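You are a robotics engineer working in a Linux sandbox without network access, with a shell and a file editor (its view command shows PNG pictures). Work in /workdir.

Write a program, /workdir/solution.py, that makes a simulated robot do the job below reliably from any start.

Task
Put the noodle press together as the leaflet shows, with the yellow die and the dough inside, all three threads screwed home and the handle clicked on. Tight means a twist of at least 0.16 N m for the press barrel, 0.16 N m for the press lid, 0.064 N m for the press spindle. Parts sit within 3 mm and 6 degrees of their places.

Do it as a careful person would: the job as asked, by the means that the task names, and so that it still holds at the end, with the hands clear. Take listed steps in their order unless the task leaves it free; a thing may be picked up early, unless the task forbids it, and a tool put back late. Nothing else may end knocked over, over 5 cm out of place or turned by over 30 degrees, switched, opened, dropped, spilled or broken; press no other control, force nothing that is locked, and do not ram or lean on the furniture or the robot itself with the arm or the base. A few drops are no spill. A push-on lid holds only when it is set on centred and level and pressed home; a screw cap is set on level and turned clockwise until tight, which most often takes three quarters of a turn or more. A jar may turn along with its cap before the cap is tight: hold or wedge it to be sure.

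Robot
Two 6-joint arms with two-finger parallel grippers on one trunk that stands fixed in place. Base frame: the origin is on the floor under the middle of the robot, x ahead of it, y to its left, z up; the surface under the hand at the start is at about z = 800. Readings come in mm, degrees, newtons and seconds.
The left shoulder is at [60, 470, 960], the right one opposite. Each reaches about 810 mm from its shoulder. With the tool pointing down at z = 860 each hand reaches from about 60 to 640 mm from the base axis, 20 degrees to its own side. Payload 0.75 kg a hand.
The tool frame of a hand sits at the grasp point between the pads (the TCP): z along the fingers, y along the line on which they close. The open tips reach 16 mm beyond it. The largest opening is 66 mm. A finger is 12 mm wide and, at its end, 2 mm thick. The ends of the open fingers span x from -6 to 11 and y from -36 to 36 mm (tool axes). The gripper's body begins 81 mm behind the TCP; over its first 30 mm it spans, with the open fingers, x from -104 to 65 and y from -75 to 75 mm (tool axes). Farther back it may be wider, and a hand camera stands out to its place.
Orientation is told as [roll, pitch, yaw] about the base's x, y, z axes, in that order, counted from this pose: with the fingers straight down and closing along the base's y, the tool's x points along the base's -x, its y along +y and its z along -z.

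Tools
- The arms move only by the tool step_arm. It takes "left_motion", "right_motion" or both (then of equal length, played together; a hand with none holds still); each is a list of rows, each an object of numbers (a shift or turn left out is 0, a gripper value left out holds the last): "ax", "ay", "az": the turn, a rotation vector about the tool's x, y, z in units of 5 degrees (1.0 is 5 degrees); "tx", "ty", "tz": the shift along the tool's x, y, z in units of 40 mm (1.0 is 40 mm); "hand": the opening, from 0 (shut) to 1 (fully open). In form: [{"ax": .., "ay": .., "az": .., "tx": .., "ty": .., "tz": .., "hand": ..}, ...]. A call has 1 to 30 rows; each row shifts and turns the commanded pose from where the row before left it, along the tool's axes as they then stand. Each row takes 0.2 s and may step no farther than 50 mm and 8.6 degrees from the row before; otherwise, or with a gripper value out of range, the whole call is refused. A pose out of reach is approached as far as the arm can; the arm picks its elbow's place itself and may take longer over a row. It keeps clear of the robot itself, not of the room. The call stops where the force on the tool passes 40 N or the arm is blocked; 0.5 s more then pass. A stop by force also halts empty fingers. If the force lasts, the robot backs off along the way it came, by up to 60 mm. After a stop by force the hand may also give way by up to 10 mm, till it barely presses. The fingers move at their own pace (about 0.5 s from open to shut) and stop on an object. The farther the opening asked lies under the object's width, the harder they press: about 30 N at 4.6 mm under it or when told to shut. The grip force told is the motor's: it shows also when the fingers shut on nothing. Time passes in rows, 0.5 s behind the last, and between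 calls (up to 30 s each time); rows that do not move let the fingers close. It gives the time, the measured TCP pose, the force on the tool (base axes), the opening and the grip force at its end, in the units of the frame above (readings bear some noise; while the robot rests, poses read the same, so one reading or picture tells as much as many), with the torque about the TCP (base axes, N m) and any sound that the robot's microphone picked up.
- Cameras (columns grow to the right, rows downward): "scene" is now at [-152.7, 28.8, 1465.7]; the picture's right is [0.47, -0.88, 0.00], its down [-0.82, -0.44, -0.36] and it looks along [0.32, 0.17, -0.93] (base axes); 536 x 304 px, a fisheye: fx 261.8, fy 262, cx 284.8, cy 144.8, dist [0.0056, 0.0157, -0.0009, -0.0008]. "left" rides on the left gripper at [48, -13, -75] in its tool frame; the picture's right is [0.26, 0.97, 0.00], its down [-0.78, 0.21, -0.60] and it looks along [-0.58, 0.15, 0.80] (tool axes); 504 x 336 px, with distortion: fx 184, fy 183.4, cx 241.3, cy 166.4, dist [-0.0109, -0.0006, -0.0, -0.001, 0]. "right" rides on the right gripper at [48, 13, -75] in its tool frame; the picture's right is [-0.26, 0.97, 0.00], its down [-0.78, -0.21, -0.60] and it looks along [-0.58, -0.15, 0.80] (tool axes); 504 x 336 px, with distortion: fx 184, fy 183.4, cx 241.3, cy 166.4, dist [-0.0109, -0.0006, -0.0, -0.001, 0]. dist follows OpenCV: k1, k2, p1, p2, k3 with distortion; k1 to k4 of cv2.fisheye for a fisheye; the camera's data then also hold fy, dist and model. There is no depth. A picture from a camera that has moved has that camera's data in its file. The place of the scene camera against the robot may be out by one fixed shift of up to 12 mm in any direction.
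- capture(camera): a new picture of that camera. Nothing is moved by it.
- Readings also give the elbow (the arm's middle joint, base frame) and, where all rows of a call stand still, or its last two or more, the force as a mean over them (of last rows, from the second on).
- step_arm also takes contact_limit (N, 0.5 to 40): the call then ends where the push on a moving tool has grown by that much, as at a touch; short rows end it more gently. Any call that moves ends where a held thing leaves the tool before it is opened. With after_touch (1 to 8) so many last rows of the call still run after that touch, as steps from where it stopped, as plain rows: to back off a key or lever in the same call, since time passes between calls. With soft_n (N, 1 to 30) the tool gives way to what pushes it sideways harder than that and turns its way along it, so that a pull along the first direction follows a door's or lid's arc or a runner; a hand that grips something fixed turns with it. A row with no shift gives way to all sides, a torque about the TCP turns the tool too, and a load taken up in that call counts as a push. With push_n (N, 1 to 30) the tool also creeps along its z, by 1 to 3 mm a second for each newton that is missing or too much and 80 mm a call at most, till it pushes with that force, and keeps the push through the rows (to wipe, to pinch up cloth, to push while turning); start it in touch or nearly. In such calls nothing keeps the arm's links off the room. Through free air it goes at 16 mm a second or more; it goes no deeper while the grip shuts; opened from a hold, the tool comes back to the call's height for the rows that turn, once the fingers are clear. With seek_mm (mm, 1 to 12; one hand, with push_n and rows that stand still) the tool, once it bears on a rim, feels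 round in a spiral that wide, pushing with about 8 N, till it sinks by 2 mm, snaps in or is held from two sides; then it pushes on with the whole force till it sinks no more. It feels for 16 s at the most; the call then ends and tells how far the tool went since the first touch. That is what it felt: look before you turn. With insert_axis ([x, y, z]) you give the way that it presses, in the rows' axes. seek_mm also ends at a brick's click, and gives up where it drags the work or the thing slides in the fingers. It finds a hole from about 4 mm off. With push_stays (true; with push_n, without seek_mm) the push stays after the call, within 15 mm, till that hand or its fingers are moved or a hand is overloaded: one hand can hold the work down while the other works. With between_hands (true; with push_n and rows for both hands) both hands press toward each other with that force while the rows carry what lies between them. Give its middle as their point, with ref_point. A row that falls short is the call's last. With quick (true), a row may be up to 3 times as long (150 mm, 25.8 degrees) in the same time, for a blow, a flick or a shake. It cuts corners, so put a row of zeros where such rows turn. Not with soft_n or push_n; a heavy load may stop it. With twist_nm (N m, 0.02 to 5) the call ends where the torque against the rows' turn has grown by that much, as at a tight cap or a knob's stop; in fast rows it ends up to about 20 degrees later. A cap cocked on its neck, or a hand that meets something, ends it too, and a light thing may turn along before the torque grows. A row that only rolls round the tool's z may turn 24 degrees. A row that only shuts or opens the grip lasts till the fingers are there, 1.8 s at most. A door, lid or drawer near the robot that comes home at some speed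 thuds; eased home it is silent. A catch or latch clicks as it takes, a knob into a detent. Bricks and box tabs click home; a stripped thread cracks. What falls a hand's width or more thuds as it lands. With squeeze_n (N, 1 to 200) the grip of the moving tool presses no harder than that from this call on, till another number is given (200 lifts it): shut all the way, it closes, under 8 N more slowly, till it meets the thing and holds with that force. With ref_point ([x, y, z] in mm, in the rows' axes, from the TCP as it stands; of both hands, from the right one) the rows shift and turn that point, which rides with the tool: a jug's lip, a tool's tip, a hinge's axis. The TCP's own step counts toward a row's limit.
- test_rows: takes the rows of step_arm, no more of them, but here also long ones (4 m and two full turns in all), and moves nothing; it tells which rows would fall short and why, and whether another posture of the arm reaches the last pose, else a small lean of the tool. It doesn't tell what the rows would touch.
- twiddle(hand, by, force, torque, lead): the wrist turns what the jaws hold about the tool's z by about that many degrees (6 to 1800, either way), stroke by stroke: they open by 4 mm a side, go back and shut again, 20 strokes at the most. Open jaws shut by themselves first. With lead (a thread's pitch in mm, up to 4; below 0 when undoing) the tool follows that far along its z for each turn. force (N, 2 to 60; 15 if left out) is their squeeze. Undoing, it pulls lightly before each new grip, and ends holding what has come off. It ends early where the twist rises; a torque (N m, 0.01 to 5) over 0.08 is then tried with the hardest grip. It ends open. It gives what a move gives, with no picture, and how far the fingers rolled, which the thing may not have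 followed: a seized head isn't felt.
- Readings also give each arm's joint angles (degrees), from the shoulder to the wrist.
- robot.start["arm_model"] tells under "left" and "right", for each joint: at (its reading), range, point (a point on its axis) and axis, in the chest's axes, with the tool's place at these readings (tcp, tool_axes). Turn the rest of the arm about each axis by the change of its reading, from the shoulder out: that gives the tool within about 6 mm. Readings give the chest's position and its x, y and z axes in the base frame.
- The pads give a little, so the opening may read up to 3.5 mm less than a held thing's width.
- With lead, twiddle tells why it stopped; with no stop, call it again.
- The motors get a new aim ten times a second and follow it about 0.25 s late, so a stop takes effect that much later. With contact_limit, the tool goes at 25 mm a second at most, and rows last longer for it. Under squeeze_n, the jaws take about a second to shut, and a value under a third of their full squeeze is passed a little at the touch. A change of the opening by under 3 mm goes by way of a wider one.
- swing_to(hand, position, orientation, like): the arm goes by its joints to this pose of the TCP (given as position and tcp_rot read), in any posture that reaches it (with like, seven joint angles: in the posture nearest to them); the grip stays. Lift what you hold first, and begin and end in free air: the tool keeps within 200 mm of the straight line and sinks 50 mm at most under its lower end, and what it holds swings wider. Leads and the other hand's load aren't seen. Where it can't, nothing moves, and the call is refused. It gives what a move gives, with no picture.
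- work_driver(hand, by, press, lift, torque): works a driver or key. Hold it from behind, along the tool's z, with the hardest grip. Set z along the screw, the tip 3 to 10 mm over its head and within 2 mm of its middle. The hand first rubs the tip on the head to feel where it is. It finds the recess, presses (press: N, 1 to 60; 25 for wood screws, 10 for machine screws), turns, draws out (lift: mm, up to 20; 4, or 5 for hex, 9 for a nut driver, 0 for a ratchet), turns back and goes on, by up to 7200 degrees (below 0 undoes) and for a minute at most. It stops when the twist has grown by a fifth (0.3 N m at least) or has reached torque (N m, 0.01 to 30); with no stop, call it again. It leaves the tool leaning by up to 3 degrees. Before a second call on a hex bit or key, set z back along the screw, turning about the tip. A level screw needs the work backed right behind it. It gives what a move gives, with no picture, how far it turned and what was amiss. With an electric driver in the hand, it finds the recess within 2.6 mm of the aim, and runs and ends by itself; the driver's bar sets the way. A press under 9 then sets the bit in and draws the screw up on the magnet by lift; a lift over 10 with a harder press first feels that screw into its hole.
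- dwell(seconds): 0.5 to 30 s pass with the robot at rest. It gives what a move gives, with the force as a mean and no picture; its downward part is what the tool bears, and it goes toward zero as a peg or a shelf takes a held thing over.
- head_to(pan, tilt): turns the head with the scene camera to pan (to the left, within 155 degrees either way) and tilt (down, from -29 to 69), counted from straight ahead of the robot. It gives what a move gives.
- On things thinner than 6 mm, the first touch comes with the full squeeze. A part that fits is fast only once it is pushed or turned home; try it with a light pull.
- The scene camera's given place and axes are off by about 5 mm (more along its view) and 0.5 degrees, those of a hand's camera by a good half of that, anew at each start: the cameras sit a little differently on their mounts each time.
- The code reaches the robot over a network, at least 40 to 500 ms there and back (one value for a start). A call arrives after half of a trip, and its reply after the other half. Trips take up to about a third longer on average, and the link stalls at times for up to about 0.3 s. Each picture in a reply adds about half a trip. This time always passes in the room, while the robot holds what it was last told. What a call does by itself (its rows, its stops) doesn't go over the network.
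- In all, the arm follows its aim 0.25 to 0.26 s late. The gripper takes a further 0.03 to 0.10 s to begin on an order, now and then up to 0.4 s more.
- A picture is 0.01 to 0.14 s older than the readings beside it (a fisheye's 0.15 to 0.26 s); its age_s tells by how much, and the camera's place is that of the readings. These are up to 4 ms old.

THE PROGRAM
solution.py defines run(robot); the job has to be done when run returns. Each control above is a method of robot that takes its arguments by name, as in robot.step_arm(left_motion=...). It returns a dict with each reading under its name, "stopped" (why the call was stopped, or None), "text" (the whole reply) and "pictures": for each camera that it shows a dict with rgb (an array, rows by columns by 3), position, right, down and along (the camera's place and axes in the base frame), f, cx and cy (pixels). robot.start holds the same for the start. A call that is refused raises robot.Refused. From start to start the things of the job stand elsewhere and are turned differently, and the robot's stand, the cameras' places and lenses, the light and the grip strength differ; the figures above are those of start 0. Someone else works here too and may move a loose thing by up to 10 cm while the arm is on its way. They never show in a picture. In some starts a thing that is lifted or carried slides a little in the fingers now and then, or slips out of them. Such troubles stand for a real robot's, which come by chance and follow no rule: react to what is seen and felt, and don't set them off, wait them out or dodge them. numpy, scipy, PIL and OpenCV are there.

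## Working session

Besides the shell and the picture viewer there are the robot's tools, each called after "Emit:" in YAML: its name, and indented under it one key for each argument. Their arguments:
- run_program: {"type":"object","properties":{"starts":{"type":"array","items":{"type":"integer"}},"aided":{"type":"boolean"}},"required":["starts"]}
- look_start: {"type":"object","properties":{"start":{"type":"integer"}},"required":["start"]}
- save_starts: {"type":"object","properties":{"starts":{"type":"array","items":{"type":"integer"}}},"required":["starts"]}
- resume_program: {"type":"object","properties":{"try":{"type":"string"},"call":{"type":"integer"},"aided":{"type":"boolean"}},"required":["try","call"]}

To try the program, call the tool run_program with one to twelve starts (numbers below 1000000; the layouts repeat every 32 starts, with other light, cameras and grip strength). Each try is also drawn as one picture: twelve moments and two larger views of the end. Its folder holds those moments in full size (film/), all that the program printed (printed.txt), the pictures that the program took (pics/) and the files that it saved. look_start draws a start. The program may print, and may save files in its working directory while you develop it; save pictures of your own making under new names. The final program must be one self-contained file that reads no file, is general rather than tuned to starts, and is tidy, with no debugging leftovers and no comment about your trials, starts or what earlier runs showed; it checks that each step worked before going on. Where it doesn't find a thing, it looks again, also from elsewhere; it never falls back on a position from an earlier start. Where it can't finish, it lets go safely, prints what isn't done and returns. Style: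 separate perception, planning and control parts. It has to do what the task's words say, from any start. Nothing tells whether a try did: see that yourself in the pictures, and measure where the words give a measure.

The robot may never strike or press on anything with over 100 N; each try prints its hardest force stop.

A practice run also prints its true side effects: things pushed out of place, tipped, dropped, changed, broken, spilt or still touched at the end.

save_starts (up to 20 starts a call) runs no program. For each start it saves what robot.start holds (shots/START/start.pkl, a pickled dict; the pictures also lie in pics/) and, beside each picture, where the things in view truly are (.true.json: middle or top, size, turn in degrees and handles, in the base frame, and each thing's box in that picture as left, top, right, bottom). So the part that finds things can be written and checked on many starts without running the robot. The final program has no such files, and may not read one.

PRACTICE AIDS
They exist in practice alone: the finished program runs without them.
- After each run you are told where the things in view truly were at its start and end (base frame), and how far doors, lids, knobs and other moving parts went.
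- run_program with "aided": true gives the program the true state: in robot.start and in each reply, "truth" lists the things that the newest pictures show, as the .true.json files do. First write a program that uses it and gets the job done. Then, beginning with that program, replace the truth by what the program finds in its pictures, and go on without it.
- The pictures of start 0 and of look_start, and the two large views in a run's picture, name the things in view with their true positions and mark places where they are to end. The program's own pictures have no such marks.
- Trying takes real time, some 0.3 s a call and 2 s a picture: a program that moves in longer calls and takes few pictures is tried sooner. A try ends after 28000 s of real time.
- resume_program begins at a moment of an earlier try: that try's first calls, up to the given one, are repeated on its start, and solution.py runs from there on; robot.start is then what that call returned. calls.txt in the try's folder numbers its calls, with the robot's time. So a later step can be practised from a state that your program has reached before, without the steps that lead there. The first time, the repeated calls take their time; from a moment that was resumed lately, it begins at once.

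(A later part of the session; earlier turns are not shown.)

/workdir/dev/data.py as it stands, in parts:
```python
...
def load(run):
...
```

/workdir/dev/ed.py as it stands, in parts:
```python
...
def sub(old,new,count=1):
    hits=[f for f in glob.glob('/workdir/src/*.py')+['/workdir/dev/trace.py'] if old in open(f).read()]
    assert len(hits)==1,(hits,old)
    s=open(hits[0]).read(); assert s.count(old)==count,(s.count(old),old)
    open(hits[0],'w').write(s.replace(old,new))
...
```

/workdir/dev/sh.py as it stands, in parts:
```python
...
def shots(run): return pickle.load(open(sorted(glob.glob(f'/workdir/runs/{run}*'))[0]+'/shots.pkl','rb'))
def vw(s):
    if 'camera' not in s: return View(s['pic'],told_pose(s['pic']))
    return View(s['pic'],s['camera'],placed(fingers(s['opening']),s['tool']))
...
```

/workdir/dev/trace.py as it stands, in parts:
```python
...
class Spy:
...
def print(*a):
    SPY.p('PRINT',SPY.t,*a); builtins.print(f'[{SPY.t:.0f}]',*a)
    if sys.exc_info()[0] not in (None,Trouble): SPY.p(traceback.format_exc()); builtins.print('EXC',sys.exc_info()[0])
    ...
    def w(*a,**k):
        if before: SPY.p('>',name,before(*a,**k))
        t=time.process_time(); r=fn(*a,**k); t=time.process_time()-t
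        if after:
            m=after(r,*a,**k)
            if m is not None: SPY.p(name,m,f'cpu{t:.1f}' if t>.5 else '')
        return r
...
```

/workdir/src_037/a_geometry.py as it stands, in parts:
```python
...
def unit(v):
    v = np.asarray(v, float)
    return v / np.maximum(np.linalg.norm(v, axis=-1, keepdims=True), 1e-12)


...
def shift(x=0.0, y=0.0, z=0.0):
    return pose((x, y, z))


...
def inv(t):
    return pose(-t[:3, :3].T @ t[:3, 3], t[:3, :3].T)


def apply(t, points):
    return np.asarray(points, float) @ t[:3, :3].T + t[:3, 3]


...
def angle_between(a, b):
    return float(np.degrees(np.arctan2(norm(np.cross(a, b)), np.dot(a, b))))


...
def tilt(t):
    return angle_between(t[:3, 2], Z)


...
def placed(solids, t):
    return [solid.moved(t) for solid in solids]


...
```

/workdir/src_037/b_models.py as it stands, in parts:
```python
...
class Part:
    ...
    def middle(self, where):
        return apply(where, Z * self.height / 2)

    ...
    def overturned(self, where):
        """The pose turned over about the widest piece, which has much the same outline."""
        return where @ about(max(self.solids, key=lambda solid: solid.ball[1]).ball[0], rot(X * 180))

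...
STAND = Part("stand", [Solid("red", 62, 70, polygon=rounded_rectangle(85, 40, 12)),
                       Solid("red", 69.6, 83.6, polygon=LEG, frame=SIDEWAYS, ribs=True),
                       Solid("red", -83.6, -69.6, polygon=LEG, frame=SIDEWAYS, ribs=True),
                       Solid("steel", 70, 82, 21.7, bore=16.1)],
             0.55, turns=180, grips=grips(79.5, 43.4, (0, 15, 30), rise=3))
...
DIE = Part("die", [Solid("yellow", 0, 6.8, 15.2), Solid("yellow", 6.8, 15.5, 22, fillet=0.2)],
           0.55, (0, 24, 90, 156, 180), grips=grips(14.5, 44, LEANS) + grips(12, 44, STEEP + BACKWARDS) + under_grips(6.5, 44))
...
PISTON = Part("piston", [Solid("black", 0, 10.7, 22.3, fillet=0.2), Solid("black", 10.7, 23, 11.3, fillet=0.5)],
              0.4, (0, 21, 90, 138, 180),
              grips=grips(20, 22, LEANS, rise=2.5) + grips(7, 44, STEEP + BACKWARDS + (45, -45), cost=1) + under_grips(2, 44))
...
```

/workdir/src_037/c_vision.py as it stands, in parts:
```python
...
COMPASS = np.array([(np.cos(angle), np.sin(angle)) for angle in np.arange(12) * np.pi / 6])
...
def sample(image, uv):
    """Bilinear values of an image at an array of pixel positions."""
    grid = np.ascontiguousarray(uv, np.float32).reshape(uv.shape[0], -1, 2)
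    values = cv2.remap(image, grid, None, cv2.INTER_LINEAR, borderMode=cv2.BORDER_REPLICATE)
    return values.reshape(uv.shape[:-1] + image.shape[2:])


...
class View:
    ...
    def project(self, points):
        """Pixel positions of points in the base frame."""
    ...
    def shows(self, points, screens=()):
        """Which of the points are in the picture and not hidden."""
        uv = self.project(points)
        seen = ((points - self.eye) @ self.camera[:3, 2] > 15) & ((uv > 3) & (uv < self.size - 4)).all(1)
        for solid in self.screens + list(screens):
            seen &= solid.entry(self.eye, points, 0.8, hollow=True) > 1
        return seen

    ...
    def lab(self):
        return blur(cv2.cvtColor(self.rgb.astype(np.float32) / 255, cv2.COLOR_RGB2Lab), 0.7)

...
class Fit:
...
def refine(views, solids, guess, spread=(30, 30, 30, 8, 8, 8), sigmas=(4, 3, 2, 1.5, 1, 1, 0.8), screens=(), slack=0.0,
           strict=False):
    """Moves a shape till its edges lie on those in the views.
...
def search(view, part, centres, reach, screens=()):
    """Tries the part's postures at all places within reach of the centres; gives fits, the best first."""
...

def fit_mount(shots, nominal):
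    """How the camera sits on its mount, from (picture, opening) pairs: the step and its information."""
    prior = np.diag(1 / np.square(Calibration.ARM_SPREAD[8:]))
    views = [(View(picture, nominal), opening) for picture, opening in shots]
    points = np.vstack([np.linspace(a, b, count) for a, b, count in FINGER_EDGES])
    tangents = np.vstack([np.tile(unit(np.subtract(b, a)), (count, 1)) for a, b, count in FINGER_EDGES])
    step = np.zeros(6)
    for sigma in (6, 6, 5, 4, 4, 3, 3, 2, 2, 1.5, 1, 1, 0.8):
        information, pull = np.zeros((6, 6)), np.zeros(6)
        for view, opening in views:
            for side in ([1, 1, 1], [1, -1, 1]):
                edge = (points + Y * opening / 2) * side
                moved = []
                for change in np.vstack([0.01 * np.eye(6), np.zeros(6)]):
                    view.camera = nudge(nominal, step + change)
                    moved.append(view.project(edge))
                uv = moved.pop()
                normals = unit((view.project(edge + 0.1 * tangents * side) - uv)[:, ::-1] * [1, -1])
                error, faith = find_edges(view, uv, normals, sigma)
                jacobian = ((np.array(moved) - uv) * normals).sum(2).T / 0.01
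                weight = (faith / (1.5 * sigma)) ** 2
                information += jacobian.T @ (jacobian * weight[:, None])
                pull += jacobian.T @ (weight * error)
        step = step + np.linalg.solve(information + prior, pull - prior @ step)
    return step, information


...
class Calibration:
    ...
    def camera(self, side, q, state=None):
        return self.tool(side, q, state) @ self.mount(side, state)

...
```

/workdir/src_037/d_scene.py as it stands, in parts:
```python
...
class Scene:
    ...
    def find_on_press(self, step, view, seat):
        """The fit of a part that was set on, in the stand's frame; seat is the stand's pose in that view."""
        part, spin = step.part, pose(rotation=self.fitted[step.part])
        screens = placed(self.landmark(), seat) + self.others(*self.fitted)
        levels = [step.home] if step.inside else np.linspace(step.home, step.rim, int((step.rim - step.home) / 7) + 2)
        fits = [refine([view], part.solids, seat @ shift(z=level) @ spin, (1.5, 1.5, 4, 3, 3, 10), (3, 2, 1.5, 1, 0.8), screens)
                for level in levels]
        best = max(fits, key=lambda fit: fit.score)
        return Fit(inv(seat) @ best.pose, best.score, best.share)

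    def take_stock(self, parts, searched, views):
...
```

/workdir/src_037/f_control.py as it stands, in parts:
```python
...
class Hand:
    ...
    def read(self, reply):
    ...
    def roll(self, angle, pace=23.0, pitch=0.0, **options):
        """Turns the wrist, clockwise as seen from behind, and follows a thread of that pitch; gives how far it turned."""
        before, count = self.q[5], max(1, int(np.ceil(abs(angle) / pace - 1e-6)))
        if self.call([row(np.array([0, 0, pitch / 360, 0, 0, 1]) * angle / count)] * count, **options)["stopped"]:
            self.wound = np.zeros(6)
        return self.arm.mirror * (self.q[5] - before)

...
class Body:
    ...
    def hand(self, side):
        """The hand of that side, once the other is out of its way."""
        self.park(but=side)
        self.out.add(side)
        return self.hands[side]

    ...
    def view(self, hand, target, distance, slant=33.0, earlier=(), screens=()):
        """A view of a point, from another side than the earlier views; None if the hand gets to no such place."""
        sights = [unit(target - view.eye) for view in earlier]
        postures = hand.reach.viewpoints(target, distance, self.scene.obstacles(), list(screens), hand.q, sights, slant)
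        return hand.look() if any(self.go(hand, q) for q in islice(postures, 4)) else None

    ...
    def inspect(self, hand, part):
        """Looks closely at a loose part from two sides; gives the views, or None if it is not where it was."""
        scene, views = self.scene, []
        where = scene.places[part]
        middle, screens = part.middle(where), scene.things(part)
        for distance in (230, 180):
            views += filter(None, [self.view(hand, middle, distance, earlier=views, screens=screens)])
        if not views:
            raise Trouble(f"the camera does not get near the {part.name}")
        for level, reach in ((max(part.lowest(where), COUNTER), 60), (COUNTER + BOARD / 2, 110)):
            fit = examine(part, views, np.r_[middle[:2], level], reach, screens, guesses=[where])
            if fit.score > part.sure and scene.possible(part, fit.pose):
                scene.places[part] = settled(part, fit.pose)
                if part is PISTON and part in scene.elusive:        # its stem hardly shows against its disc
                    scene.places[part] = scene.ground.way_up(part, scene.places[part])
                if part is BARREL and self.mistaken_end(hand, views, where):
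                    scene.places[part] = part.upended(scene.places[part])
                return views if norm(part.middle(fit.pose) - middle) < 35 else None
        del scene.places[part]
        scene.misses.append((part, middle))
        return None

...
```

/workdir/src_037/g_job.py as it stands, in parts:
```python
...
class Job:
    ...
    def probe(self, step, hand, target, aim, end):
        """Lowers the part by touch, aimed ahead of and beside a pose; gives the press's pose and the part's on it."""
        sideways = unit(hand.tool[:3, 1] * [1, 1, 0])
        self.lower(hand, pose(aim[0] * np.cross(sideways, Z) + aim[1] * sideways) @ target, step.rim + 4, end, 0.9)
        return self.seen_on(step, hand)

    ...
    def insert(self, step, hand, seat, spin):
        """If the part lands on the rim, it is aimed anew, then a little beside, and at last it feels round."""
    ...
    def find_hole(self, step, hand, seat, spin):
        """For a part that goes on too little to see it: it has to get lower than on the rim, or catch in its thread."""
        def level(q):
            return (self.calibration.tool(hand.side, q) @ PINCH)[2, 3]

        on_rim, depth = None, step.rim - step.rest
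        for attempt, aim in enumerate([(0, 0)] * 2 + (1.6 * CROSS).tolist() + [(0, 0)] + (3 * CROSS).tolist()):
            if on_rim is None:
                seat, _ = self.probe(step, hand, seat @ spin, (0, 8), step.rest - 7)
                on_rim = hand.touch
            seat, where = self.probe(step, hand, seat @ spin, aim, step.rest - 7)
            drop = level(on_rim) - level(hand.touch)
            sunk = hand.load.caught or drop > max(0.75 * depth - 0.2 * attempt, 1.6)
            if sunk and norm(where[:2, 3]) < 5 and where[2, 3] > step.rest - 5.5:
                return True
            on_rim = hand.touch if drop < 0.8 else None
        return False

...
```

```bash
cd /workdir; sed -n 1,22p src/c_vision.py; sed -n 122,136p src/c_vision.py; cat > dev/plug.py <<'EOF'
from sh import *
import re
def plug(view, die, screens=()):
    where = die if die[2, 2] > 0 else DIE.overturned(die)
    angles = np.arange(36) * np.pi / 18
    spokes = apply(where, [(r * np.cos(a), r * np.sin(a), DIE.height) for a in angles for r in np.arange(13, 19.6, 0.5)])
    seen = view.shows(spokes, screens).reshape(36, -1).all(1)
    if seen.sum() < 12: return np.nan
    light = np.log(sample(view.lab[..., 0], view.project(spokes)) + 5).reshape(36, -1)[seen]
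    return np.median(np.ptp(light, axis=1))
out=[]
for d in sorted(glob.glob('/workdir/runs/03[3-7]_start*')):
    run=d.split('/')[-1]
    try: S=pickle.load(open(d+'/shots.pkl','rb'))
    except Exception as e: continue
    log=open(d+'/log.txt').read().split('\n')
    cur=None; res=[]
    for l in log:
        m=re.match(r'@(\d+) ',l)
        if m: cur=int(m.group(1))
        m=re.search(r'(examine|find_on_press|refit_held) die .*?s([\d.]+) .* T\[.*\] t(\d+)',l)
        if m and cur is not None and float(m.group(2))>0.5:
            s=S[cur]; f=[x for x in s['fits'] if x[0]=='die']
            if not f or 'camera' not in s: continue
            v=vw(s); w=v.camera@f[-1][2]
            if m.group(1)=='refit_held': continue
            sl=angle_between(v.eye-DIE.middle(w), w[:3,2]*np.sign(w[2,2]))
            res.append(f"{m.group(1)[0]}{cur}:T{m.group(3)}/{tilt(w):.0f} sl{sl:.0f} {plug(v,w):.2f}")
    print(run[:3],run[9:],' | '.join(res))
EOF
cd dev; OMP_NUM_THREADS=1 timeout 500 python3 plug.py
```

```text
# ======================================================================================
# Perception: pictures and fitting models to them
# ======================================================================================

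BORDER = 70
COMPASS = np.array([(np.cos(angle), np.sin(angle)) for angle in np.arange(12) * np.pi / 6])
SKEWS = [np.radians(np.cross(axis, np.eye(3))) for axis in (X, Y, Z)]


def blur(image, sigma):
    return cv2.GaussianBlur(image, (0, 0), sigma)


def sample(image, uv):
    """Bilinear values of an image at an array of pixel positions."""
    grid = np.ascontiguousarray(uv, np.float32).reshape(uv.shape[0], -1, 2)
    values = cv2.remap(image, grid, None, cv2.INTER_LINEAR, borderMode=cv2.BORDER_REPLICATE)
    return values.reshape(uv.shape[:-1] + image.shape[2:])



def gradients(image):
    return [cv2.Scharr(image, cv2.CV_32F, *order) / 16 for order in ((1, 0), (0, 1))]


def edge_directions(lab, faint):
    """Per pixel the cosine and sine of twice the edge normal's angle, scaled down where the edge is faint."""
    dx, dy = gradients(lab)
    xx, yy, xy = (blur((a * b).sum(2), 0.7) for a, b in ((dx, dx), (dy, dy), (dx, dy)))
    return np.stack([xx - yy, 2 * xy], -1) / (xx + yy + faint ** 2)[..., None]


def doubled(normals):
    return np.column_stack([normals[:, 0] ** 2 - normals[:, 1] ** 2, 2 * normals[:, 0] * normals[:, 1]])

033 100 
033 102 
033 105 
033 111 
033 112 
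033 113 
033 114 
033 117 
033 118 
033 122 
033 125 
033 128 
034 129 
034 131 
034 132 
034 133 
034 135 
034 136 
034 137 
034 138 
034 139 
034 140 
034 142 
034 144 
035 145 
035 146 
035 147 
035 148 
035 150 
035 152 
036 153 
036 154 
036 155 
036 156 
036 157 
036 158 
036 159 
036 160 
036 161 
036 162 
036 163 
036 168 
037 164 
037 165 
037 166 
037 167 
037 169 
037 170 
037 171 
037 172 
037 173 
037 174 
037 175 
037 190 
```

```bash
cd /workdir; grep -n "die" runs/037_start166/log.txt | cut -c1-200 | head -8; grep -n -B2 "examine die" runs/037_start166/log.txt | cut -c1-120 | head; cat dev/lg.sh
```

```text
62:find die s0.91 [454.5 540.1 817.4] t2 T[462 538 818] t0 y148 z10 cpu2.4
70:> carry_out die t=106.6 cpu=110
76:examine die r60 s0.96 [457.1 541.5 816.3] t1 T[462 538 818] t0 y148 z10 cpu2.2
92:refit_held die s0.00 sh0.77 d[-2.2 -0.2 -1.8 -0.1  2.1  0. ] [454.4 540.  868.8] t2 T[524 485 818] t158 y-70 z-1 cpu0.9
94:> set_on die t=172.5 cpu=124
97:PRINT 175.9 die: the arm was stopped on its way
102:> carry_out die t=179.7 cpu=125
108:examine die r60 s0.90 [518.9 489.8 813.4] t16 T[524 486 816] t158 y-70 z-2 cpu1.3
74-  #49 146.7 step {'left_mo': 21} [486.9, 528.0, 909.4] [7.7, -11.1, 157.9] F [-3.9, -0.2, 0.0] T [0.06, -0.12, -0.03]
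75-  #50 capture left 22
76:examine die r60 s0.96 [457.1 541.5 816.3] t1 T[462 538 818] t0 y148 z10 cpu2.2
--
106-  #68 189.1 step {'left_mo': 15} [481.6, 515.5, 897.4] [7.2, -11.8, 128.3] F [-3.6, -0.3, -0.7] T [0.03, -0.07, 0.01
107-  #69 capture left 26
108:examine die r60 s0.90 [518.9 489.8 813.4] t16 T[524 486 816] t158 y-70 z-2 cpu1.3
--
111-  #72 199.8 step {'left_mo': 16} [512.8, 525.5, 905.5] [29.8, 6.6, -156.7] F [0.5, 0.2, 1.7] T [0.0, 0.06, -0.09] o 
112-  #73 capture left 28
#!/bin/bash
# lg.sh RUN_PREFIX [width]: the log without plain moves and captures
d=$(ls -d /workdir/runs/${1}* | head -1)
grep -v "step {'[a-z_]*': [0-9]*} .* o [0-9.]* [0-9.]*  $\|head_to\| dwel " $d/log.txt | awk '/ capture /{c=$4; next} {if(c!=""){printf "@%s ",c; c=""} print}' | sed -e "s/'left_mo'/L/; s/'right_m'/R/; s/; the commanded pose [a-z ,']*//g; s/stopped in row \([0-9]*\) ([a-z]* hand)/STOP\1/; s/the force on the tool changed by as much as was asked/touch/; s/the twist at the wrist rose to the torque asked for/TWIST/; s/insert_: \[[^]]*\]//; s/'//g; s/, / /g; s/\.0\b//g; s/\. / /g; s/\.\]/]/g; s/  */ /g; s/\[ /[/g; s/ \]/]/g; s/-0 /0 /g" | cut -c1-${2:-220}
```

```bash
cd /workdir/dev; sed -i "s/m=re.match(r'@(\\\\d+) ',l)/m=re.search(r'capture \\\\w+ (\\\\d+)',l)/" plug.py; grep -n "capture" plug.py; OMP_NUM_THREADS=1 timeout 500 python3 plug.py | cut -c1-260
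```

```text
19:        m=re.search(r'capture \w+ (\d+)',l)
033 100 e24:T0/2 sl33 0.02
033 102 e22:T0/3 sl32 0.04
033 105 e22:T0/1 sl29 0.05
033 111 e22:T0/1 sl34 0.03
033 112 e22:T25/23 sl48 0.06
033 113 e24:T0/2 sl32 0.03
033 114 e22:T0/2 sl29 0.02
033 117 e22:T0/2 sl32 0.02
033 118 e22:T26/23 sl50 0.10
033 122 e22:T0/1 sl28 0.03
033 125 e24:T29/27 sl16 0.06
033 128 e22:T0/2 sl35 0.05
034 129 e22:T0/1 sl32 0.03 | e25:T0/3 sl34 0.02 | e27:T0/2 sl28 0.02
034 131 e22:T0/1 sl31 0.03
034 132 e26:T0/2 sl33 0.03
034 133 e24:T0/3 sl29 0.01
034 135 e22:T0/1 sl30 0.05
034 136 e22:T0/2 sl29 0.02
034 137 e22:T0/1 sl24 0.04
034 138 e22:T0/2 sl31 0.05 | e25:T0/2 sl20 0.01 | e27:T0/1 sl32 0.03
034 139 e22:T0/1 sl31 0.03
034 140 e34:T0/2 sl24 0.02
034 142 e24:T8/6 sl28 0.04
034 144 e22:T25/24 sl42 0.04
035 145 e22:T0/3 sl28 0.03
035 146 e22:T0/5 sl29 0.03
035 147 e22:T0/1 sl30 0.03 | e28:T0/1 sl32 0.04 | e30:T0/1 sl30 0.06
035 148 e31:T0/2 sl31 0.03 | e34:T0/14 sl15 0.04 | e45:T0/2 sl44 0.03
035 150 e22:T26/24 sl51 0.08 | e26:T0/4 sl16 0.02 | e28:T0/1 sl31 0.04
035 152 e22:T0/1 sl29 0.01
036 153 e24:T29/27 sl30 0.04
036 154 e22:T0/1 sl29 0.03
036 155 e22:T0/3 sl33 0.03
036 156 e24:T30/28 sl46 0.06
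036 157 e24:T29/28 sl8 0.05
036 158 e34:T0/2 sl33 0.03
036 159 e22:T0/2 sl34 0.02
036 160 e22:T0/2 sl35 0.04
036 161 e22:T0/1 sl31 0.02
036 162 e22:T0/2 sl29 0.04
036 163 e22:T0/2 sl31 0.03 | e25:T0/3 sl42 0.03 | e27:T0/2 sl35 0.03
036 168 e22:T0/2 sl32 0.04 | e25:T0/16 sl58 0.04 | e27:T0/4 sl27 0.03
037 164 e26:T0/1 sl32 0.04
037 165 e24:T0/4 sl28 0.05
037 166 e22:T0/1 sl30 0.01 | e26:T158/16 sl10 nan | e28:T158/162 sl34 0.45 | e39:T158/21 sl47 0.22
037 167 e22:T0/1 sl31 0.04 | e37:T0/1 sl34 0.04
037 169 e32:T0/2 sl27 0.06
037 170 e22:T0/2 sl31 0.03
037 171 e22:T0/1 sl31 0.03
037 172 e24:T0/2 sl24 0.02
037 173 e22:T23/22 sl37 0.08
037 174 e24:T8/7 sl28 0.02
037 175 e22:T0/3 sl36 0.04
037 190 e24:T0/1 sl30 0.03
```

```bash
cd /workdir/dev; cat > plug2.py <<'EOF'
exec(open('plug.py').read().split('out=[]')[0])
for d in sorted(glob.glob('/workdir/runs/03[3-7]_start*')):
    run=d.split('/')[-1]
    try: S=pickle.load(open(d+'/shots.pkl','rb'))
    except Exception as e: continue
    log=open(d+'/log.txt').read().split('\n')
    cur=None; res=[]
    for l in log:
        m=re.search(r'capture \w+ (\d+)',l)
        if m: cur=int(m.group(1))
        m=re.search(r'find_on_press die s([\d.]+) .* T\[.*\] t(\d+)',l)
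        if m:
            s=S[cur]; v=vw(s); seat=v.camera@[x for x in s['fits'] if x[0]=='press'][-1][2]
            f=refine([v],DIE.solids,seat@shift(z=76),(1.5,1.5,4,3,3,10),(3,2,1.5,1,.8),placed(STAND.solids,seat))
            res.append(f"P T{m.group(2)} {plug(v,f.pose):.2f}")
        m=re.search(r'refine pick n1 s([\d.]+)',l)
        if m and not any(r[0]=='P' for r in res):
            s=S[cur]; v=vw(s); f=s['fits'][0]
            res.append(f"k {plug(v,v.camera@f[2]):.2f}")
        m=re.search(r'examine die .*?s([\d.]+) .* T\[.*\] t(\d+)',l)
        if m and float(m.group(1))>.5:
            s=S[cur]; f=[x for x in s['fits'] if x[0]=='die']; w=vw(s).camera@f[-1][2]
            v=vw(S[cur-1]); g=refine([v],DIE.solids,w,(4,4,4,2,2,2),(3,2,1,.8))
            res.append(f"e T{m.group(2)} {plug(v,w):.2f}/{plug(v,g.pose):.2f}")
    print(run[:3],run[9:],' | '.join(res))
EOF
OMP_NUM_THREADS=1 timeout 500 python3 plug2.py | cut -c1-200
```

```text
033 100 e T0 0.03/0.03 | k 0.01 | P T0 0.03
033 102 e T0 0.08/0.07 | k 0.02 | P T0 0.08
033 105 e T0 0.11/0.12 | k 0.05 | P T0 0.03
033 111 e T0 0.03/0.02 | k 0.01 | P T0 0.04
033 112 e T25 0.06/0.06 | k 0.03 | P T0 0.03
033 113 e T0 0.05/0.04 | k 0.03 | P T0 0.03
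033 114 e T0 0.07/0.03 | k 0.02 | P T0 0.03
033 117 e T0 0.04/0.02 | k 0.02 | P T0 0.02
033 118 e T26 0.05/0.07 | k 0.06 | P T0 0.05
033 122 e T0 0.04/0.04 | k 0.05 | P T0 0.03
033 125 e T29 0.08/0.08 | k 0.05 | P T0 0.02
033 128 e T0 0.08/0.08 | k 0.03 | P T0 0.04
034 129 e T0 0.06/0.03 | k 0.09 | e T0 0.03/0.02 | e T0 0.05/0.03 | k 0.01 | P T0 0.06
034 131 e T0 0.07/0.06 | k 0.04 | P T0 0.05
034 132 e T0 0.04/0.04 | k 0.02 | P T0 0.03
034 133 e T0 0.04/0.04 | k 0.03 | P T0 0.02
034 135 e T0 0.09/0.09 | k 0.04 | P T0 0.12
034 136 e T0 0.07/0.03 | k 0.01 | P T0 0.03
034 137 e T0 0.05/0.05 | k 0.04 | P T0 0.04
034 138 e T0 0.06/0.03 | k 0.01 | e T0 0.01/0.02 | e T0 0.03/0.02 | k 0.03 | P T0 0.03
034 139 e T0 0.05/0.04 | k 0.06 | P T0 0.03
034 140 e T0 0.04/0.03 | k 0.03 | P T0 0.06
034 142 e T8 0.12/0.09 | k 0.06 | P T0 0.04
034 144 e T25 0.06/0.06 | k 0.02 | P T0 0.03
035 145 e T0 0.08/0.04 | k 0.09 | P T0 0.08
035 146 e T0 0.04/0.03 | k 0.05 | P T0 0.11
035 147 e T0 0.09/0.05 | k 0.02 | e T0 0.06/0.04 | e T0 0.04/0.04 | k 0.07 | P T0 0.04
035 148 e T0 nan/nan | e T0 0.11/0.10 | e T0 0.03/0.02 | k 0.07 | P T0 0.04
035 150 e T26 0.08/0.08 | k 0.03 | e T0 0.07/0.05 | e T0 0.05/0.04 | k 0.03 | P T0 0.03
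035 152 e T0 0.05/0.04 | k 0.01 | P T0 0.02
036 153 e T29 0.06/0.09 | k 0.03 | P T0 0.02
036 154 e T0 0.04/0.04 | k 0.05 | P T0 0.04
036 155 e T0 0.06/0.04 | k 0.05 | P T0 0.04
036 156 e T30 0.06/0.09 | k 0.08 | P T0 0.02
036 157 e T29 0.07/0.06 | k 0.04 | P T0 0.01
036 158 e T0 0.08/0.06 | k 0.03 | P T0 0.03
036 159 e T0 0.03/0.02 | k 0.04 | P T0 0.04
036 160 e T0 0.07/0.08 | k 0.04 | P T0 0.07
036 161 e T0 0.04/0.03 | k 0.01 | P T0 0.04
036 162 e T0 0.04/0.03 | k 0.03 | P T0 0.02
036 163 e T0 0.06/0.04 | k 0.04 | e T0 0.04/0.04 | e T0 0.02/0.03 | k 0.04 | P T0 0.06
036 168 e T0 0.05/0.05 | k 0.02 | e T0 0.02/0.02 | e T0 0.07/0.04 | k 0.06 | P T0 0.04
037 164 e T0 0.02/0.04 | k 0.02 | P T0 0.04
037 165 e T0 0.07/0.08 | k 0.05 | P T0 0.04
037 166 e T0 0.05/0.05 | k 0.01 | e T158 0.13/0.13 | e T158 0.25/0.23 | e T158 0.21/0.13 | k 0.21 | P T180 0.38
037 167 e T0 0.10/0.05 | k 0.03 | e T0 0.06/0.06 | k 0.03 | P T0 0.04
037 169 e T0 0.09/0.08 | k 0.03 | P T0 0.05
037 170 e T0 0.03/0.03 | k 0.02 | P T0 0.04
037 171 e T0 0.05/0.04 | k 0.06 | P T0 0.05
037 172 e T0 0.04/0.03 | k 0.03 | P T0 0.06
037 173 e T23 0.10/0.10 | k 0.09 | P T0 0.04
037 174 e T8 0.12/0.05 | k 0.06 | P T0 0.03
037 175 e T0 0.02/0.03 | k 0.04 | P T0 0.03
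037 190 e T0 0.10/0.05 | k 0.03 | P T0 0.04
```

```bash
cd /workdir; cat > /tmp/e1.py <<'EOF'
import sys; sys.path.insert(0,'/workdir/dev')
from ed import *
sub('''def fit_mount(shots, nominal):''','''def plug_on_top(view, die):
    """Whether a die that seems to be upright is not: its outline is much the same, but its plug breaks the plain face."""
    spokes = apply(die, [(*(radius * unit(way)), DIE.height) for way in np.vstack([COMPASS, COMPASS + np.roll(COMPASS, 1, 0)])
                         for radius in np.arange(13, 20, 0.5)])
    seen = view.shows(spokes).reshape(2 * len(COMPASS), -1).all(1)
    light = np.log(sample(view.lab[..., 0], view.project(spokes)) + 5).reshape(len(seen), -1)
    return tilt(die) < 60 and seen.mean() > 0.3 and np.median(np.ptp(light[seen], axis=1)) > 0.16


def fit_mount(shots, nominal):''')
sub('''        best = max(fits, key=lambda fit: fit.score)
        return Fit(inv(seat) @ best.pose, best.score, best.share)''','''        best = max(fits, key=lambda fit: fit.score)
        where = part.overturned(best.pose) if part is DIE and plug_on_top(view, best.pose) else best.pose
        return Fit(inv(seat) @ where, best.score, best.share)''')
sub('''                if part is PISTON and part in scene.elusive: ''','''                if part is DIE and plug_on_top(views[-1], fit.pose):
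                    scene.places[part] = part.overturned(scene.places[part])
                if part is PISTON and part in scene.elusive: ''')
sub('''            if on_rim is None:
                seat, _ = self.probe(step, hand, seat @ spin, (0, 8), step.rest - 7)
                on_rim = hand.touch
''','''            for _ in range(2 if on_rim is None else 0):
                seat, where = self.probe(step, hand, seat @ spin, (0, 8), step.rest - 7)
                on_rim = hand.touch
                if where[2, 3] < step.rim + 2:
                    break
''')
sub('''            on_rim = hand.touch if drop < 0.8 else None
''','''            if drop > -0.8:     # else friction stopped it in the air
                on_rim = hand.touch if drop < 0.8 else None
''')
EOF
python3 /tmp/e1.py; python3 dev/build.py; cd dev; cat > plug3.py <<'EOF'
from sh import *
for run,i in (('037_start166',45),('037_start166',39),('037_start166',22),('037_start174',24),('037_start173',22)):
    s=shots(run)[i]; v=vw(s)
    f=s['fits'][-1]; w=v.camera@f[2]
    if f[0]=='press': w=refine([v],DIE.solids,w@shift(z=76),(1.5,1.5,4,3,3,10),(3,2,1.5,1,.8),placed(STAND.solids,w)).pose
    print(run,i,f[0],plug_on_top(v,w))
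EOF
python3 plug3.py; cat ../src/e_planning.py | sed -n '/^class Planner/,$p'
```

```text
2770 lines
037_start166 45 on True
037_start166 39 die True
037_start166 22 die False
037_start174 24 die False
037_start173 22 die False
class Planner:
    """Chooses grasps, the way a part is set on or put down, and the place for the press."""
    TURNS = [turn(Z, angle) for angle in range(0, 360, 15)]

    def __init__(self, scene, reaches):
        self.scene, self.reaches = scene, reaches
        self.blocked = []       # tool poses that the hand did not get to
        self.relayed = []       # parts that were put down, and where
        self.stuck = set()      # parts that the fingers did not get at

    def grasp(self, part, further):
        """The best grasp on a loose part and its cost; further(side, grip) is the cost of what follows."""
        where, things, ground = self.scene.places[part], self.scene.things(part), self.scene.ground
        if part is not HANDLE:
            where = where @ turn(Z, heading(where[2]))
        ends = [where] + [part.upended(where)] * (part is DOUGH)
        spins = self.TURNS[::12] if part is HANDLE else self.TURNS
        further = lru_cache(maxsize=None)(further)
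        options = []
        for side, end, spin, grip in product(self.reaches, ends, spins, part.grips):
            grasp = Grasp(side, end @ spin, grip)
            tool = grasp.tool
            askew = abs(tool[2, 1])
            if tool[2, 2] > -0.3 or askew > 0.72 or not fits_round(part, grip):
                continue
            effort = self.reaches[side].effort(tool, tool @ shift(z=-STANDOFF), shift(z=20) @ tool)
            shunned = sum(3 for other in self.blocked
                          if norm(other[:3, 3] - tool[:3, 3]) < 25 and abs(other[:3, 1] @ tool[:3, 1]) > 0.85)
            options.append((grip.cost + 0.6 * effort + 3 * askew + 4 * ramp(askew, 0.4, 0.7) + shunned, grasp))

        def surcharge(grasp):
            cost = 0.0
            for back, wider, excused in ((0, 0, 0), (20, 0, 3), (STANDOFF, 12, 3)):
                if np.isfinite(cost):
                    cost = max(cost, self.reaches[grasp.side].crowding(
                        grasp.tool @ shift(z=-back), min(grasp.opening + wider, MAX_OPENING), things,
                        lambda points: ground.floor(points, part, where), ground.clutter) - excused)
            return cost + further(grasp.side, grasp.grip) if np.isfinite(cost) else cost

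        return cheapest(options, surcharge)

    def standoff(self, grasp):
        """How far back along the tool's axis an approach begins: well clear of the things, if the arm reaches that far."""
        tools = {back: grasp.tool @ shift(z=-back) for back in (8, 20, 28, 35, STANDOFF, 60, 75)}
        backs = [back for back, tool in tools.items() if self.reaches[grasp.side].joints(tool) is not None]
        skin, things = gripper_skin(2 * round(grasp.opening / 2)), self.scene.things()
        return max(backs, key=lambda back: (back >= STANDOFF, min(clearance(apply(tools[back], skin), things).min(), 22)), default=0)

    def placing(self, side, part, tool, width, goals, above, drawback=lambda where: 0.0):
        """The cost and the best of the goal poses, turned about the vertical, for a part held by that tool pose."""
        reach, things, ground = self.reaches[side], self.scene.things(part), self.scene.ground

        def surcharge(where):
            if part is HANDLE and clearance(apply(where, part.skin[::4]), things + TRUNK).min() < 12 and where[2, 3] < COUNTER + 50:
                return np.inf
            return drawback(where) + reach.crowding(where @ tool, min(width + 8, MAX_OPENING), things,
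                                                    lambda points: COUNTER + BOARD * (ground.room(points, 1000) < 4), ground.clutter)

        @lru_cache(maxsize=None)
        def best_turn(index):
            turned = [about(part.middle(goals[index][1]), spin) @ goals[index][1] for spin in self.TURNS]
            return cheapest([(reach.effort(shift(z=above) @ where @ tool, where @ tool, where @ tool @ shift(z=-20)), where)
                             for where in turned], surcharge)

        cost, index = cheapest([(cost, index) for index, (cost, _) in enumerate(goals)], lambda index: best_turn(index)[0])
        return cost, None if index is None else best_turn(index)[1]

    def sight(self, side, tool, opening, carried):
        """How much of the stand a hand's camera sees past its fingers and the solids that it carries."""
        stand = self.scene.stand
        tower = [solid for part, where in self.scene.fitted.items() for solid in placed(part.solids, stand @ where)]
        return self.reaches[side].sight(tool, apply(stand, PLATE_RIM), placed(fingers(opening) + carried, tool) + tower)

    def outlooks(self, side, tool, opening, load):
        """Poses at or near a tool's pose from which the camera sees much of the stand, the best first."""
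        reach, options = self.reaches[side], []
        for way in [0 * Z] + [np.r_[far * bearing, up] for far, up, bearing in product((70, 140), (20, 70), COMPASS)]:
            sight = self.sight(side, pose(way) @ tool, opening, load.solids if load else [])
            options.append((3 * ramp(sight, 0.45, 0) + norm(way) / 200, way))
        for _, way in sorted(options, key=lambda option: option[0]):
            q = reach.joints(pose(way) @ tool)
            if q is not None and (not way.any() or reach.gap(q, opening, self.scene.obstacles(), load and load.skin) > 20):
                yield pose(way) @ tool

    def setting_on(self, side, step, tool, width):
        """The cost and the pose for setting a held part on: the camera should see the stand, and the handle lie along it."""
        stand, carried = self.scene.stand, placed(step.part.solids, inv(tool))
        level = step.rim - 4 if step.part is PISTON else max(step.rest, step.rim - 22)

        def drawback(where):
            sight = self.sight(side, shift(z=step.hover - level) @ where @ tool, width, carried)
            if sight < 0.1 and (where @ tool @ self.reaches[side].calibration.mounts[side])[2, 2] > -0.2:
                return np.inf
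            across = step.part is HANDLE and abs(where[:3, 0] @ stand[:3, 1]) > 0.1
            return 3 * ramp(sight, 0.5, 0.2) + 4 * ramp(sight, 0.2, 0.1) + 3 * across + 0.7 * (side == "right")

        return self.placing(side, step.part, tool, width, [(0, stand @ shift(z=level))], step.hover - level, drawback)

    def lowest_level(self, step, where, tool, width):
        """How deep a part can be brought before the fingers, about to open, come near the press."""
        points = apply(inv(self.scene.stand) @ where @ tool, gripper_skin(2 * round(min(width + 5, MAX_OPENING) / 2)))
        level = step.rim - 4
        while level > step.rest and clearance(points + Z * (level - 1 + COUNTER - where[2, 3]), self.scene.landmark()).min() > 1.5:
            level -= 1
        return max(level, step.rest)

    def direct(self, step):
        """The best grasp with which a part can be set on at once, and its cost."""
        return self.grasp(step.part, lambda side, grip: self.setting_on(side, step, grip.tool, grip.width)[0])

    def rests(self, part):
        """Level spots from which the left hand can take a part well, with their costs."""
        ground, things, reach = self.scene.ground, self.scene.things(part), self.reaches["left"]
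        radius = max(18, *(solid.radius for solid in part.solids))
        spots = ground.level_spots(radius + 4)
        spots = spots[np.linalg.norm((spots - reach.arm.shoulder)[:, :2], axis=1) < 720]
        free = np.min([clearance(spots + Z * height, things) for height in (5, 35, 66)], 0) - radius
        options = []
        for spot, gap in zip(spots[free > 15], free[free > 15]):
            level, bearing = part.grips[0].tool[2, 3], heading(spot - reach.arm.shoulder)
            tools = {lean: pose(spot + Z * level, aimed(bearing, lean)) for lean in (0, 20, 40)}
            cost = min(0.6 * reach.effort(tool, tool @ shift(z=-STANDOFF)) + lean / 20 for lean, tool in tools.items())
            cost += ramp(gap, 55, 15) + ramp(spot[0] - ground.edge, 110, 35) + norm(spot - self.scene.stand[:3, 3]) / 500
            options.append((cost + sum(4 for other, used in self.relayed if other is part and norm(used - spot) < 45), spot))
        chosen = []
        for cost, spot in sorted(options, key=lambda option: option[0]):
            if np.isfinite(cost) and all(norm(spot - other) > 45 for _, other in chosen):
                chosen.append((cost, spot))
        return chosen

    def onward(self, step):
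        """What it costs at best to take a part from where it is put down and set it on, and a function for what a pose adds."""
        part, things = step.part, self.scene.things(step.part)
        ways = [(grip.cost + self.setting_on(side, step, grip.tool, grip.width)[0], (reach, grip))
                for (side, reach), grip in product(self.reaches.items(), part.grips[:5])]
        least = min(12, *(cost for cost, _ in ways))

        def fetching(reach, grip, seats):
            tools = [seat @ grip.tool for seat in seats]
            return cheapest([(0.6 * reach.effort(tool, tool @ shift(z=-STANDOFF)), tool) for tool in tools],
                            lambda tool: reach.crowding(tool, min(grip.width + 18, MAX_OPENING), things, lambda points: COUNTER))[0]

        @lru_cache(maxsize=None)
        def taking(x, y, bearing):
            seats = [shift(x, y, COUNTER) @ turn(Z, bearing) @ spin for spin in self.TURNS[::12 if part is HANDLE else 2]]
            return cheapest(ways, lambda way: fetching(*way, seats))[0]

        def more(where):
            bearing = 15 * round(heading(where[:3, 0]) / 15) % 180 * (part is HANDLE)
            return min(6, taking(*np.round(part.middle(where)[:2]), bearing) - least) if tilt(where) < 60 else 6

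        return least, more

    def putting_down(self, side, part, tool, width, rests, drawback):
        """The cost and the pose for putting a held part down: upright if it can be, else tipped or on its side."""
        across = unit(tool[:3, 1] * [1, 1, 0])
        spans = [norm(spot - self.reaches[side].arm.shoulder) for _, spot in rests]
        rests = sorted([(cost + 2 * ramp(span, 600, 760), spot) for (cost, spot), span in zip(rests, spans) if span < 760],
                       key=lambda rest: rest[0])
        tipping = np.degrees(np.arctan2(np.hypot(*part.skin[part.skin[:, 2] < 1, :2].T).max(), part.height / 2))
        goals = []
        for angle in (0, 15, -15, 30, -30, 45, -45, 90, -90, 135, -135, 180):
            posture = turn(across, angle) @ shift(z=-part.height / 2)
            posture = shift(z=-part.lowest(posture)) @ posture
            cost = abs(angle) / 12 if abs(angle) < tipping - 8 else 4 * part.squat if abs(angle) == 90 else 9
            if -0.3 > (posture @ tool)[2, 2]:
                goals += [(cost + more, pose(spot) @ posture) for more, spot in rests[:14 if angle == 0 else 4]]
        return self.placing(side, part, tool, width, goals, 30, drawback)

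    def relay(self, step):
        """The best grasp for bringing a part to a better place, and the cost of the whole way."""
        part, rests, (least, more) = step.part, self.rests(step.part), self.onward(step)
        cost, grasp = self.grasp(part, lambda side, grip: 2 if changes_hands(part, grip.tool) else
                                 self.putting_down(side, part, grip.tool, grip.width, rests, more)[0])
        return cost + least, grasp

    def handing(self, step, side, load):
        """The pose in which a hand holds its part out, and the other hand's grasp in the part's frame; or None."""
        giver, taker = sorted(self.reaches.values(), key=lambda reach: reach.side != side)
        gripper, obstacles, holds = placed(fingers(load.width) + PALM, inv(load.pose)), self.scene.obstacles(), []
        for grip in step.part.grips[:5]:
            onward = grip.cost + min(self.setting_on(taker.side, step, grip.tool, grip.width)[0], 5)
            for grasp in (Grasp(taker.side, spin, grip) for spin in self.TURNS):
                if (gap := clearance(apply(grasp.tool, gripper_skin(2 * round(grasp.opening / 2))), gripper).min()) > 3:
                    holds.append((onward + 3 * ramp(gap, 16, 3), grasp))
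        least = min((cost for cost, _ in holds), default=0)
        holds = [(cost - least, grasp) for cost, grasp in holds if cost < least + 1.5]

        def poised(reach, tool, opening, carried=None):
            effort = reach.effort(tool, tool @ shift(z=-STANDOFF), tool @ shift(z=-OUTLOOK))
            return effort if np.isfinite(effort) and reach.gap(reach.joints(tool), opening, obstacles, carried) > 30 else np.inf

        def taking(tool):
            return cheapest(holds, lambda grasp: poised(taker, tool @ load.pose @ grasp.tool, grasp.opening))

        across = heading(taker.arm.shoulder - giver.arm.shoulder)
        tools = [pose((self.scene.ground.edge + 110, y, COUNTER + height), aimed(across, lean, spin))
                 for height, y, lean, spin in product((180, 260, 340), (-150, 0, 150), (60, 80), range(0, 360, 45))]
        _, tool = cheapest([((tool[2, 3] - COUNTER) / 100 + poised(giver, tool, load.width, load.skin), tool) for tool in tools],
                           lambda tool: taking(tool)[0])
        return None if tool is None else (tool, taking(tool)[1])

    def fetching(self, step):
        """The cost, the grasp to take a part with, and whether it is set on with that grasp or put down first."""
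        cost, grasp = self.direct(step)
        if cost > 3.5:
            roundabout, detour = self.relay(step)
            if roundabout + 1 < cost:
                return roundabout + 1, detour, False
        return cost, grasp, True

    def resting_place(self, side, load):
        """Where to put a held part down; failing a better place, where it was picked up."""
        _, drawback = self.onward(STEP_OF[load.part])
        _, where = self.putting_down(side, load.part, inv(load.pose), load.width, self.rests(load.part), drawback)
        return load.origin if where is None else where

    def turning(self, part, plain):
        """The grasp for turning a part on the press from above, with the wrist wound back, or None.

        A slight lean spares a stretched arm.
        """
        reach = self.reaches["left"]
        seat = self.scene.stand @ shift(z=self.scene.fitted[part][2, 3])
        upright = pose(plain.tool[2, 3] * Z, plain.tool)
        sideways = np.cross(unit((seat[:3, 3] - reach.arm.shoulder) * [1, 1, 0]), Z) @ seat[:3, :3]
        options = []
        for lean, spin in product(range(0, 14, 2), self.TURNS):
            leaning = about(apply(upright, PINCH[2, 3] * Z), rot(sideways * lean))
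            grasp = Grasp("left", seat, Grip(leaning @ spin @ upright, plain.width, 0))
            q = reach.joints(grasp.tool)
            if q is not None and abs(reach.arm.mirror * q[5] + STROKE / 2) < 9:
                options.append((0.25 * lean + max(lean - 6, 0), grasp))
        return cheapest(options, lambda grasp: reach.effort(grasp.tool, shift(z=8) @ grasp.tool))[1]

    def pressing(self, top):
        """The cost, and the hand and its pose, for pressing on a spot with the shut fingertips."""
        options = []
        for (side, reach), lean, spin in product(self.reaches.items(), (0, 10, 20, 30, 40), (0, 90, -90)):
            tool = pose(top[:3, 3], aimed(heading(top[:3, 3] - reach.arm.shoulder), lean, spin)) @ shift(-3, 0, -17)
            options.append((reach.effort(tool, shift(z=35) @ tool) + lean / 30 + 0.5 * (side == "right"), (side, tool)))
        return min(options, key=lambda option: option[0])

    def site_cost(self, places):
        """How poorly the arms can work on a press that stands at those places."""
        spans = {}
        for side, step, lean in (("left", STEPS[-2], 0), ("right", STEPS[-1], 50)):
            arm, tool = self.reaches[side].arm, step.part.grips[0].tool
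            ahead = np.linalg.norm(places[..., :2] - arm.shoulder[:2], axis=-1) - arm.hand * np.sin(np.radians(lean))
            up = COUNTER + step.rim + tool[2, 3] + arm.hand * np.cos(np.radians(lean)) - arm.shoulder[2]
            spans[side] = np.hypot(ahead, up) - arm.upper - arm.fore
        return (2.5 * ramp(spans["left"], -50, -5) ** 2 + 4 * ramp(spans["left"], -3, 12) + 10 * ramp(spans["left"], -5, 100)
                + 1.5 * ramp(spans["right"], -45, -5) ** 2 + 4 * ramp(places[..., 0], 290, 240))

    def hemming(self, part, ways):
        """How much more the stand, slid by each of the ways, would hinder taking a loose part up."""
        points = apply(self.scene.places[part], part.skin[::4]) - np.vstack([0 * Z, ways])[:, None]
        points = np.abs(apply(inv(self.scene.stand), points)[..., :2])
        beside, under = (np.linalg.norm((points - half).clip(0), axis=2).min(1) for half in ((85, 72), (50, 40)))
        costs = 1.5 * ramp(beside, 45, 15) + 2.5 * ramp(beside, 15, 0) + 15 * ramp(under, 15, 0)
        return 2 * (costs[1:] - costs[0]) if part in self.stuck else (costs[1:] - costs[0]).clip(0)

    def dragging(self, handhold, sides, gain):
        """A grasp on the press and a free way to slide it that is worth that gain, or None.

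        The fingers should close along the way: a round thing that is pulled across them slips out.
        """
        stand, ground, others = self.scene.stand, self.scene.ground, self.scene.others(*self.scene.fitted)
        ways = np.array(tiles((-180, 100), (-100, 220), 5, 0))
        costs = self.site_cost(stand[:3, 3] + ways) - self.site_cost(stand[:3, 3]) + np.linalg.norm(ways, axis=1) / 200
        costs += sum(self.hemming(part, ways) for part in PARTS if part in self.scene.places)
        ways, costs = ways[costs < -gain], costs[costs < -gain]
        feet = STAND.skin[STAND.skin[:, 2] < 1]
        overhang = 22.0 * (np.abs(feet[:, 1]) > 40)
        feet, skin = apply(stand, feet), apply(stand, STAND.skin[::2])
        shares = np.linspace(0, 1, 9)
        rooms = ground.room(feet + shares[:, None, None, None] * ways[:, None], overhang).min(2)
        free = (rooms >= np.minimum(rooms[0], 6)).all(0)
        costs += ramp(ground.room(feet + ways[:, None]).min(1), 8, -16)

        def crowding(grasp, way, things):
            return 0.3 * self.reaches[grasp.side].crowding(pose(way) @ grasp.tool, grasp.opening, things, lambda points: COUNTER)

        holds = []
        for side, spin, grip in product(sides if free.any() else (), self.TURNS, HANDHOLDS[handhold]):
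            grasp = Grasp(side, stand @ spin, grip)
            effort = self.reaches[side].effort(grasp.tool, grasp.tool @ shift(z=-STANDOFF))
            if np.isfinite(effort):
                holds.append((0.3 * (grip.cost + effort) + crowding(grasp, 0 * Z, self.scene.things()), grasp))

        @lru_cache(maxsize=None)
        def best_grasp(index):
            way = ways[index]
            gaps = [clearance(skin + share * way, others).min() for share in shares]
            if min(gaps) < min(gaps[0], 8):
                return np.inf, None
            return cheapest([(cost + 2 * (1 - (unit(way) @ grasp.tool[:3, 1]) ** 2), grasp) for cost, grasp in holds],
                            lambda grasp: crowding(grasp, 1.2 * way, others))

        cost, index = cheapest(list(zip(costs[free], np.flatnonzero(free))), lambda index: best_grasp(index)[0])
        return (best_grasp(index)[1], ways[index]) if cost < 1 - gain else None
```

```bash
cd /workdir; rm -rf src_038; cp -r src src_038
```

```text
(no output)
```

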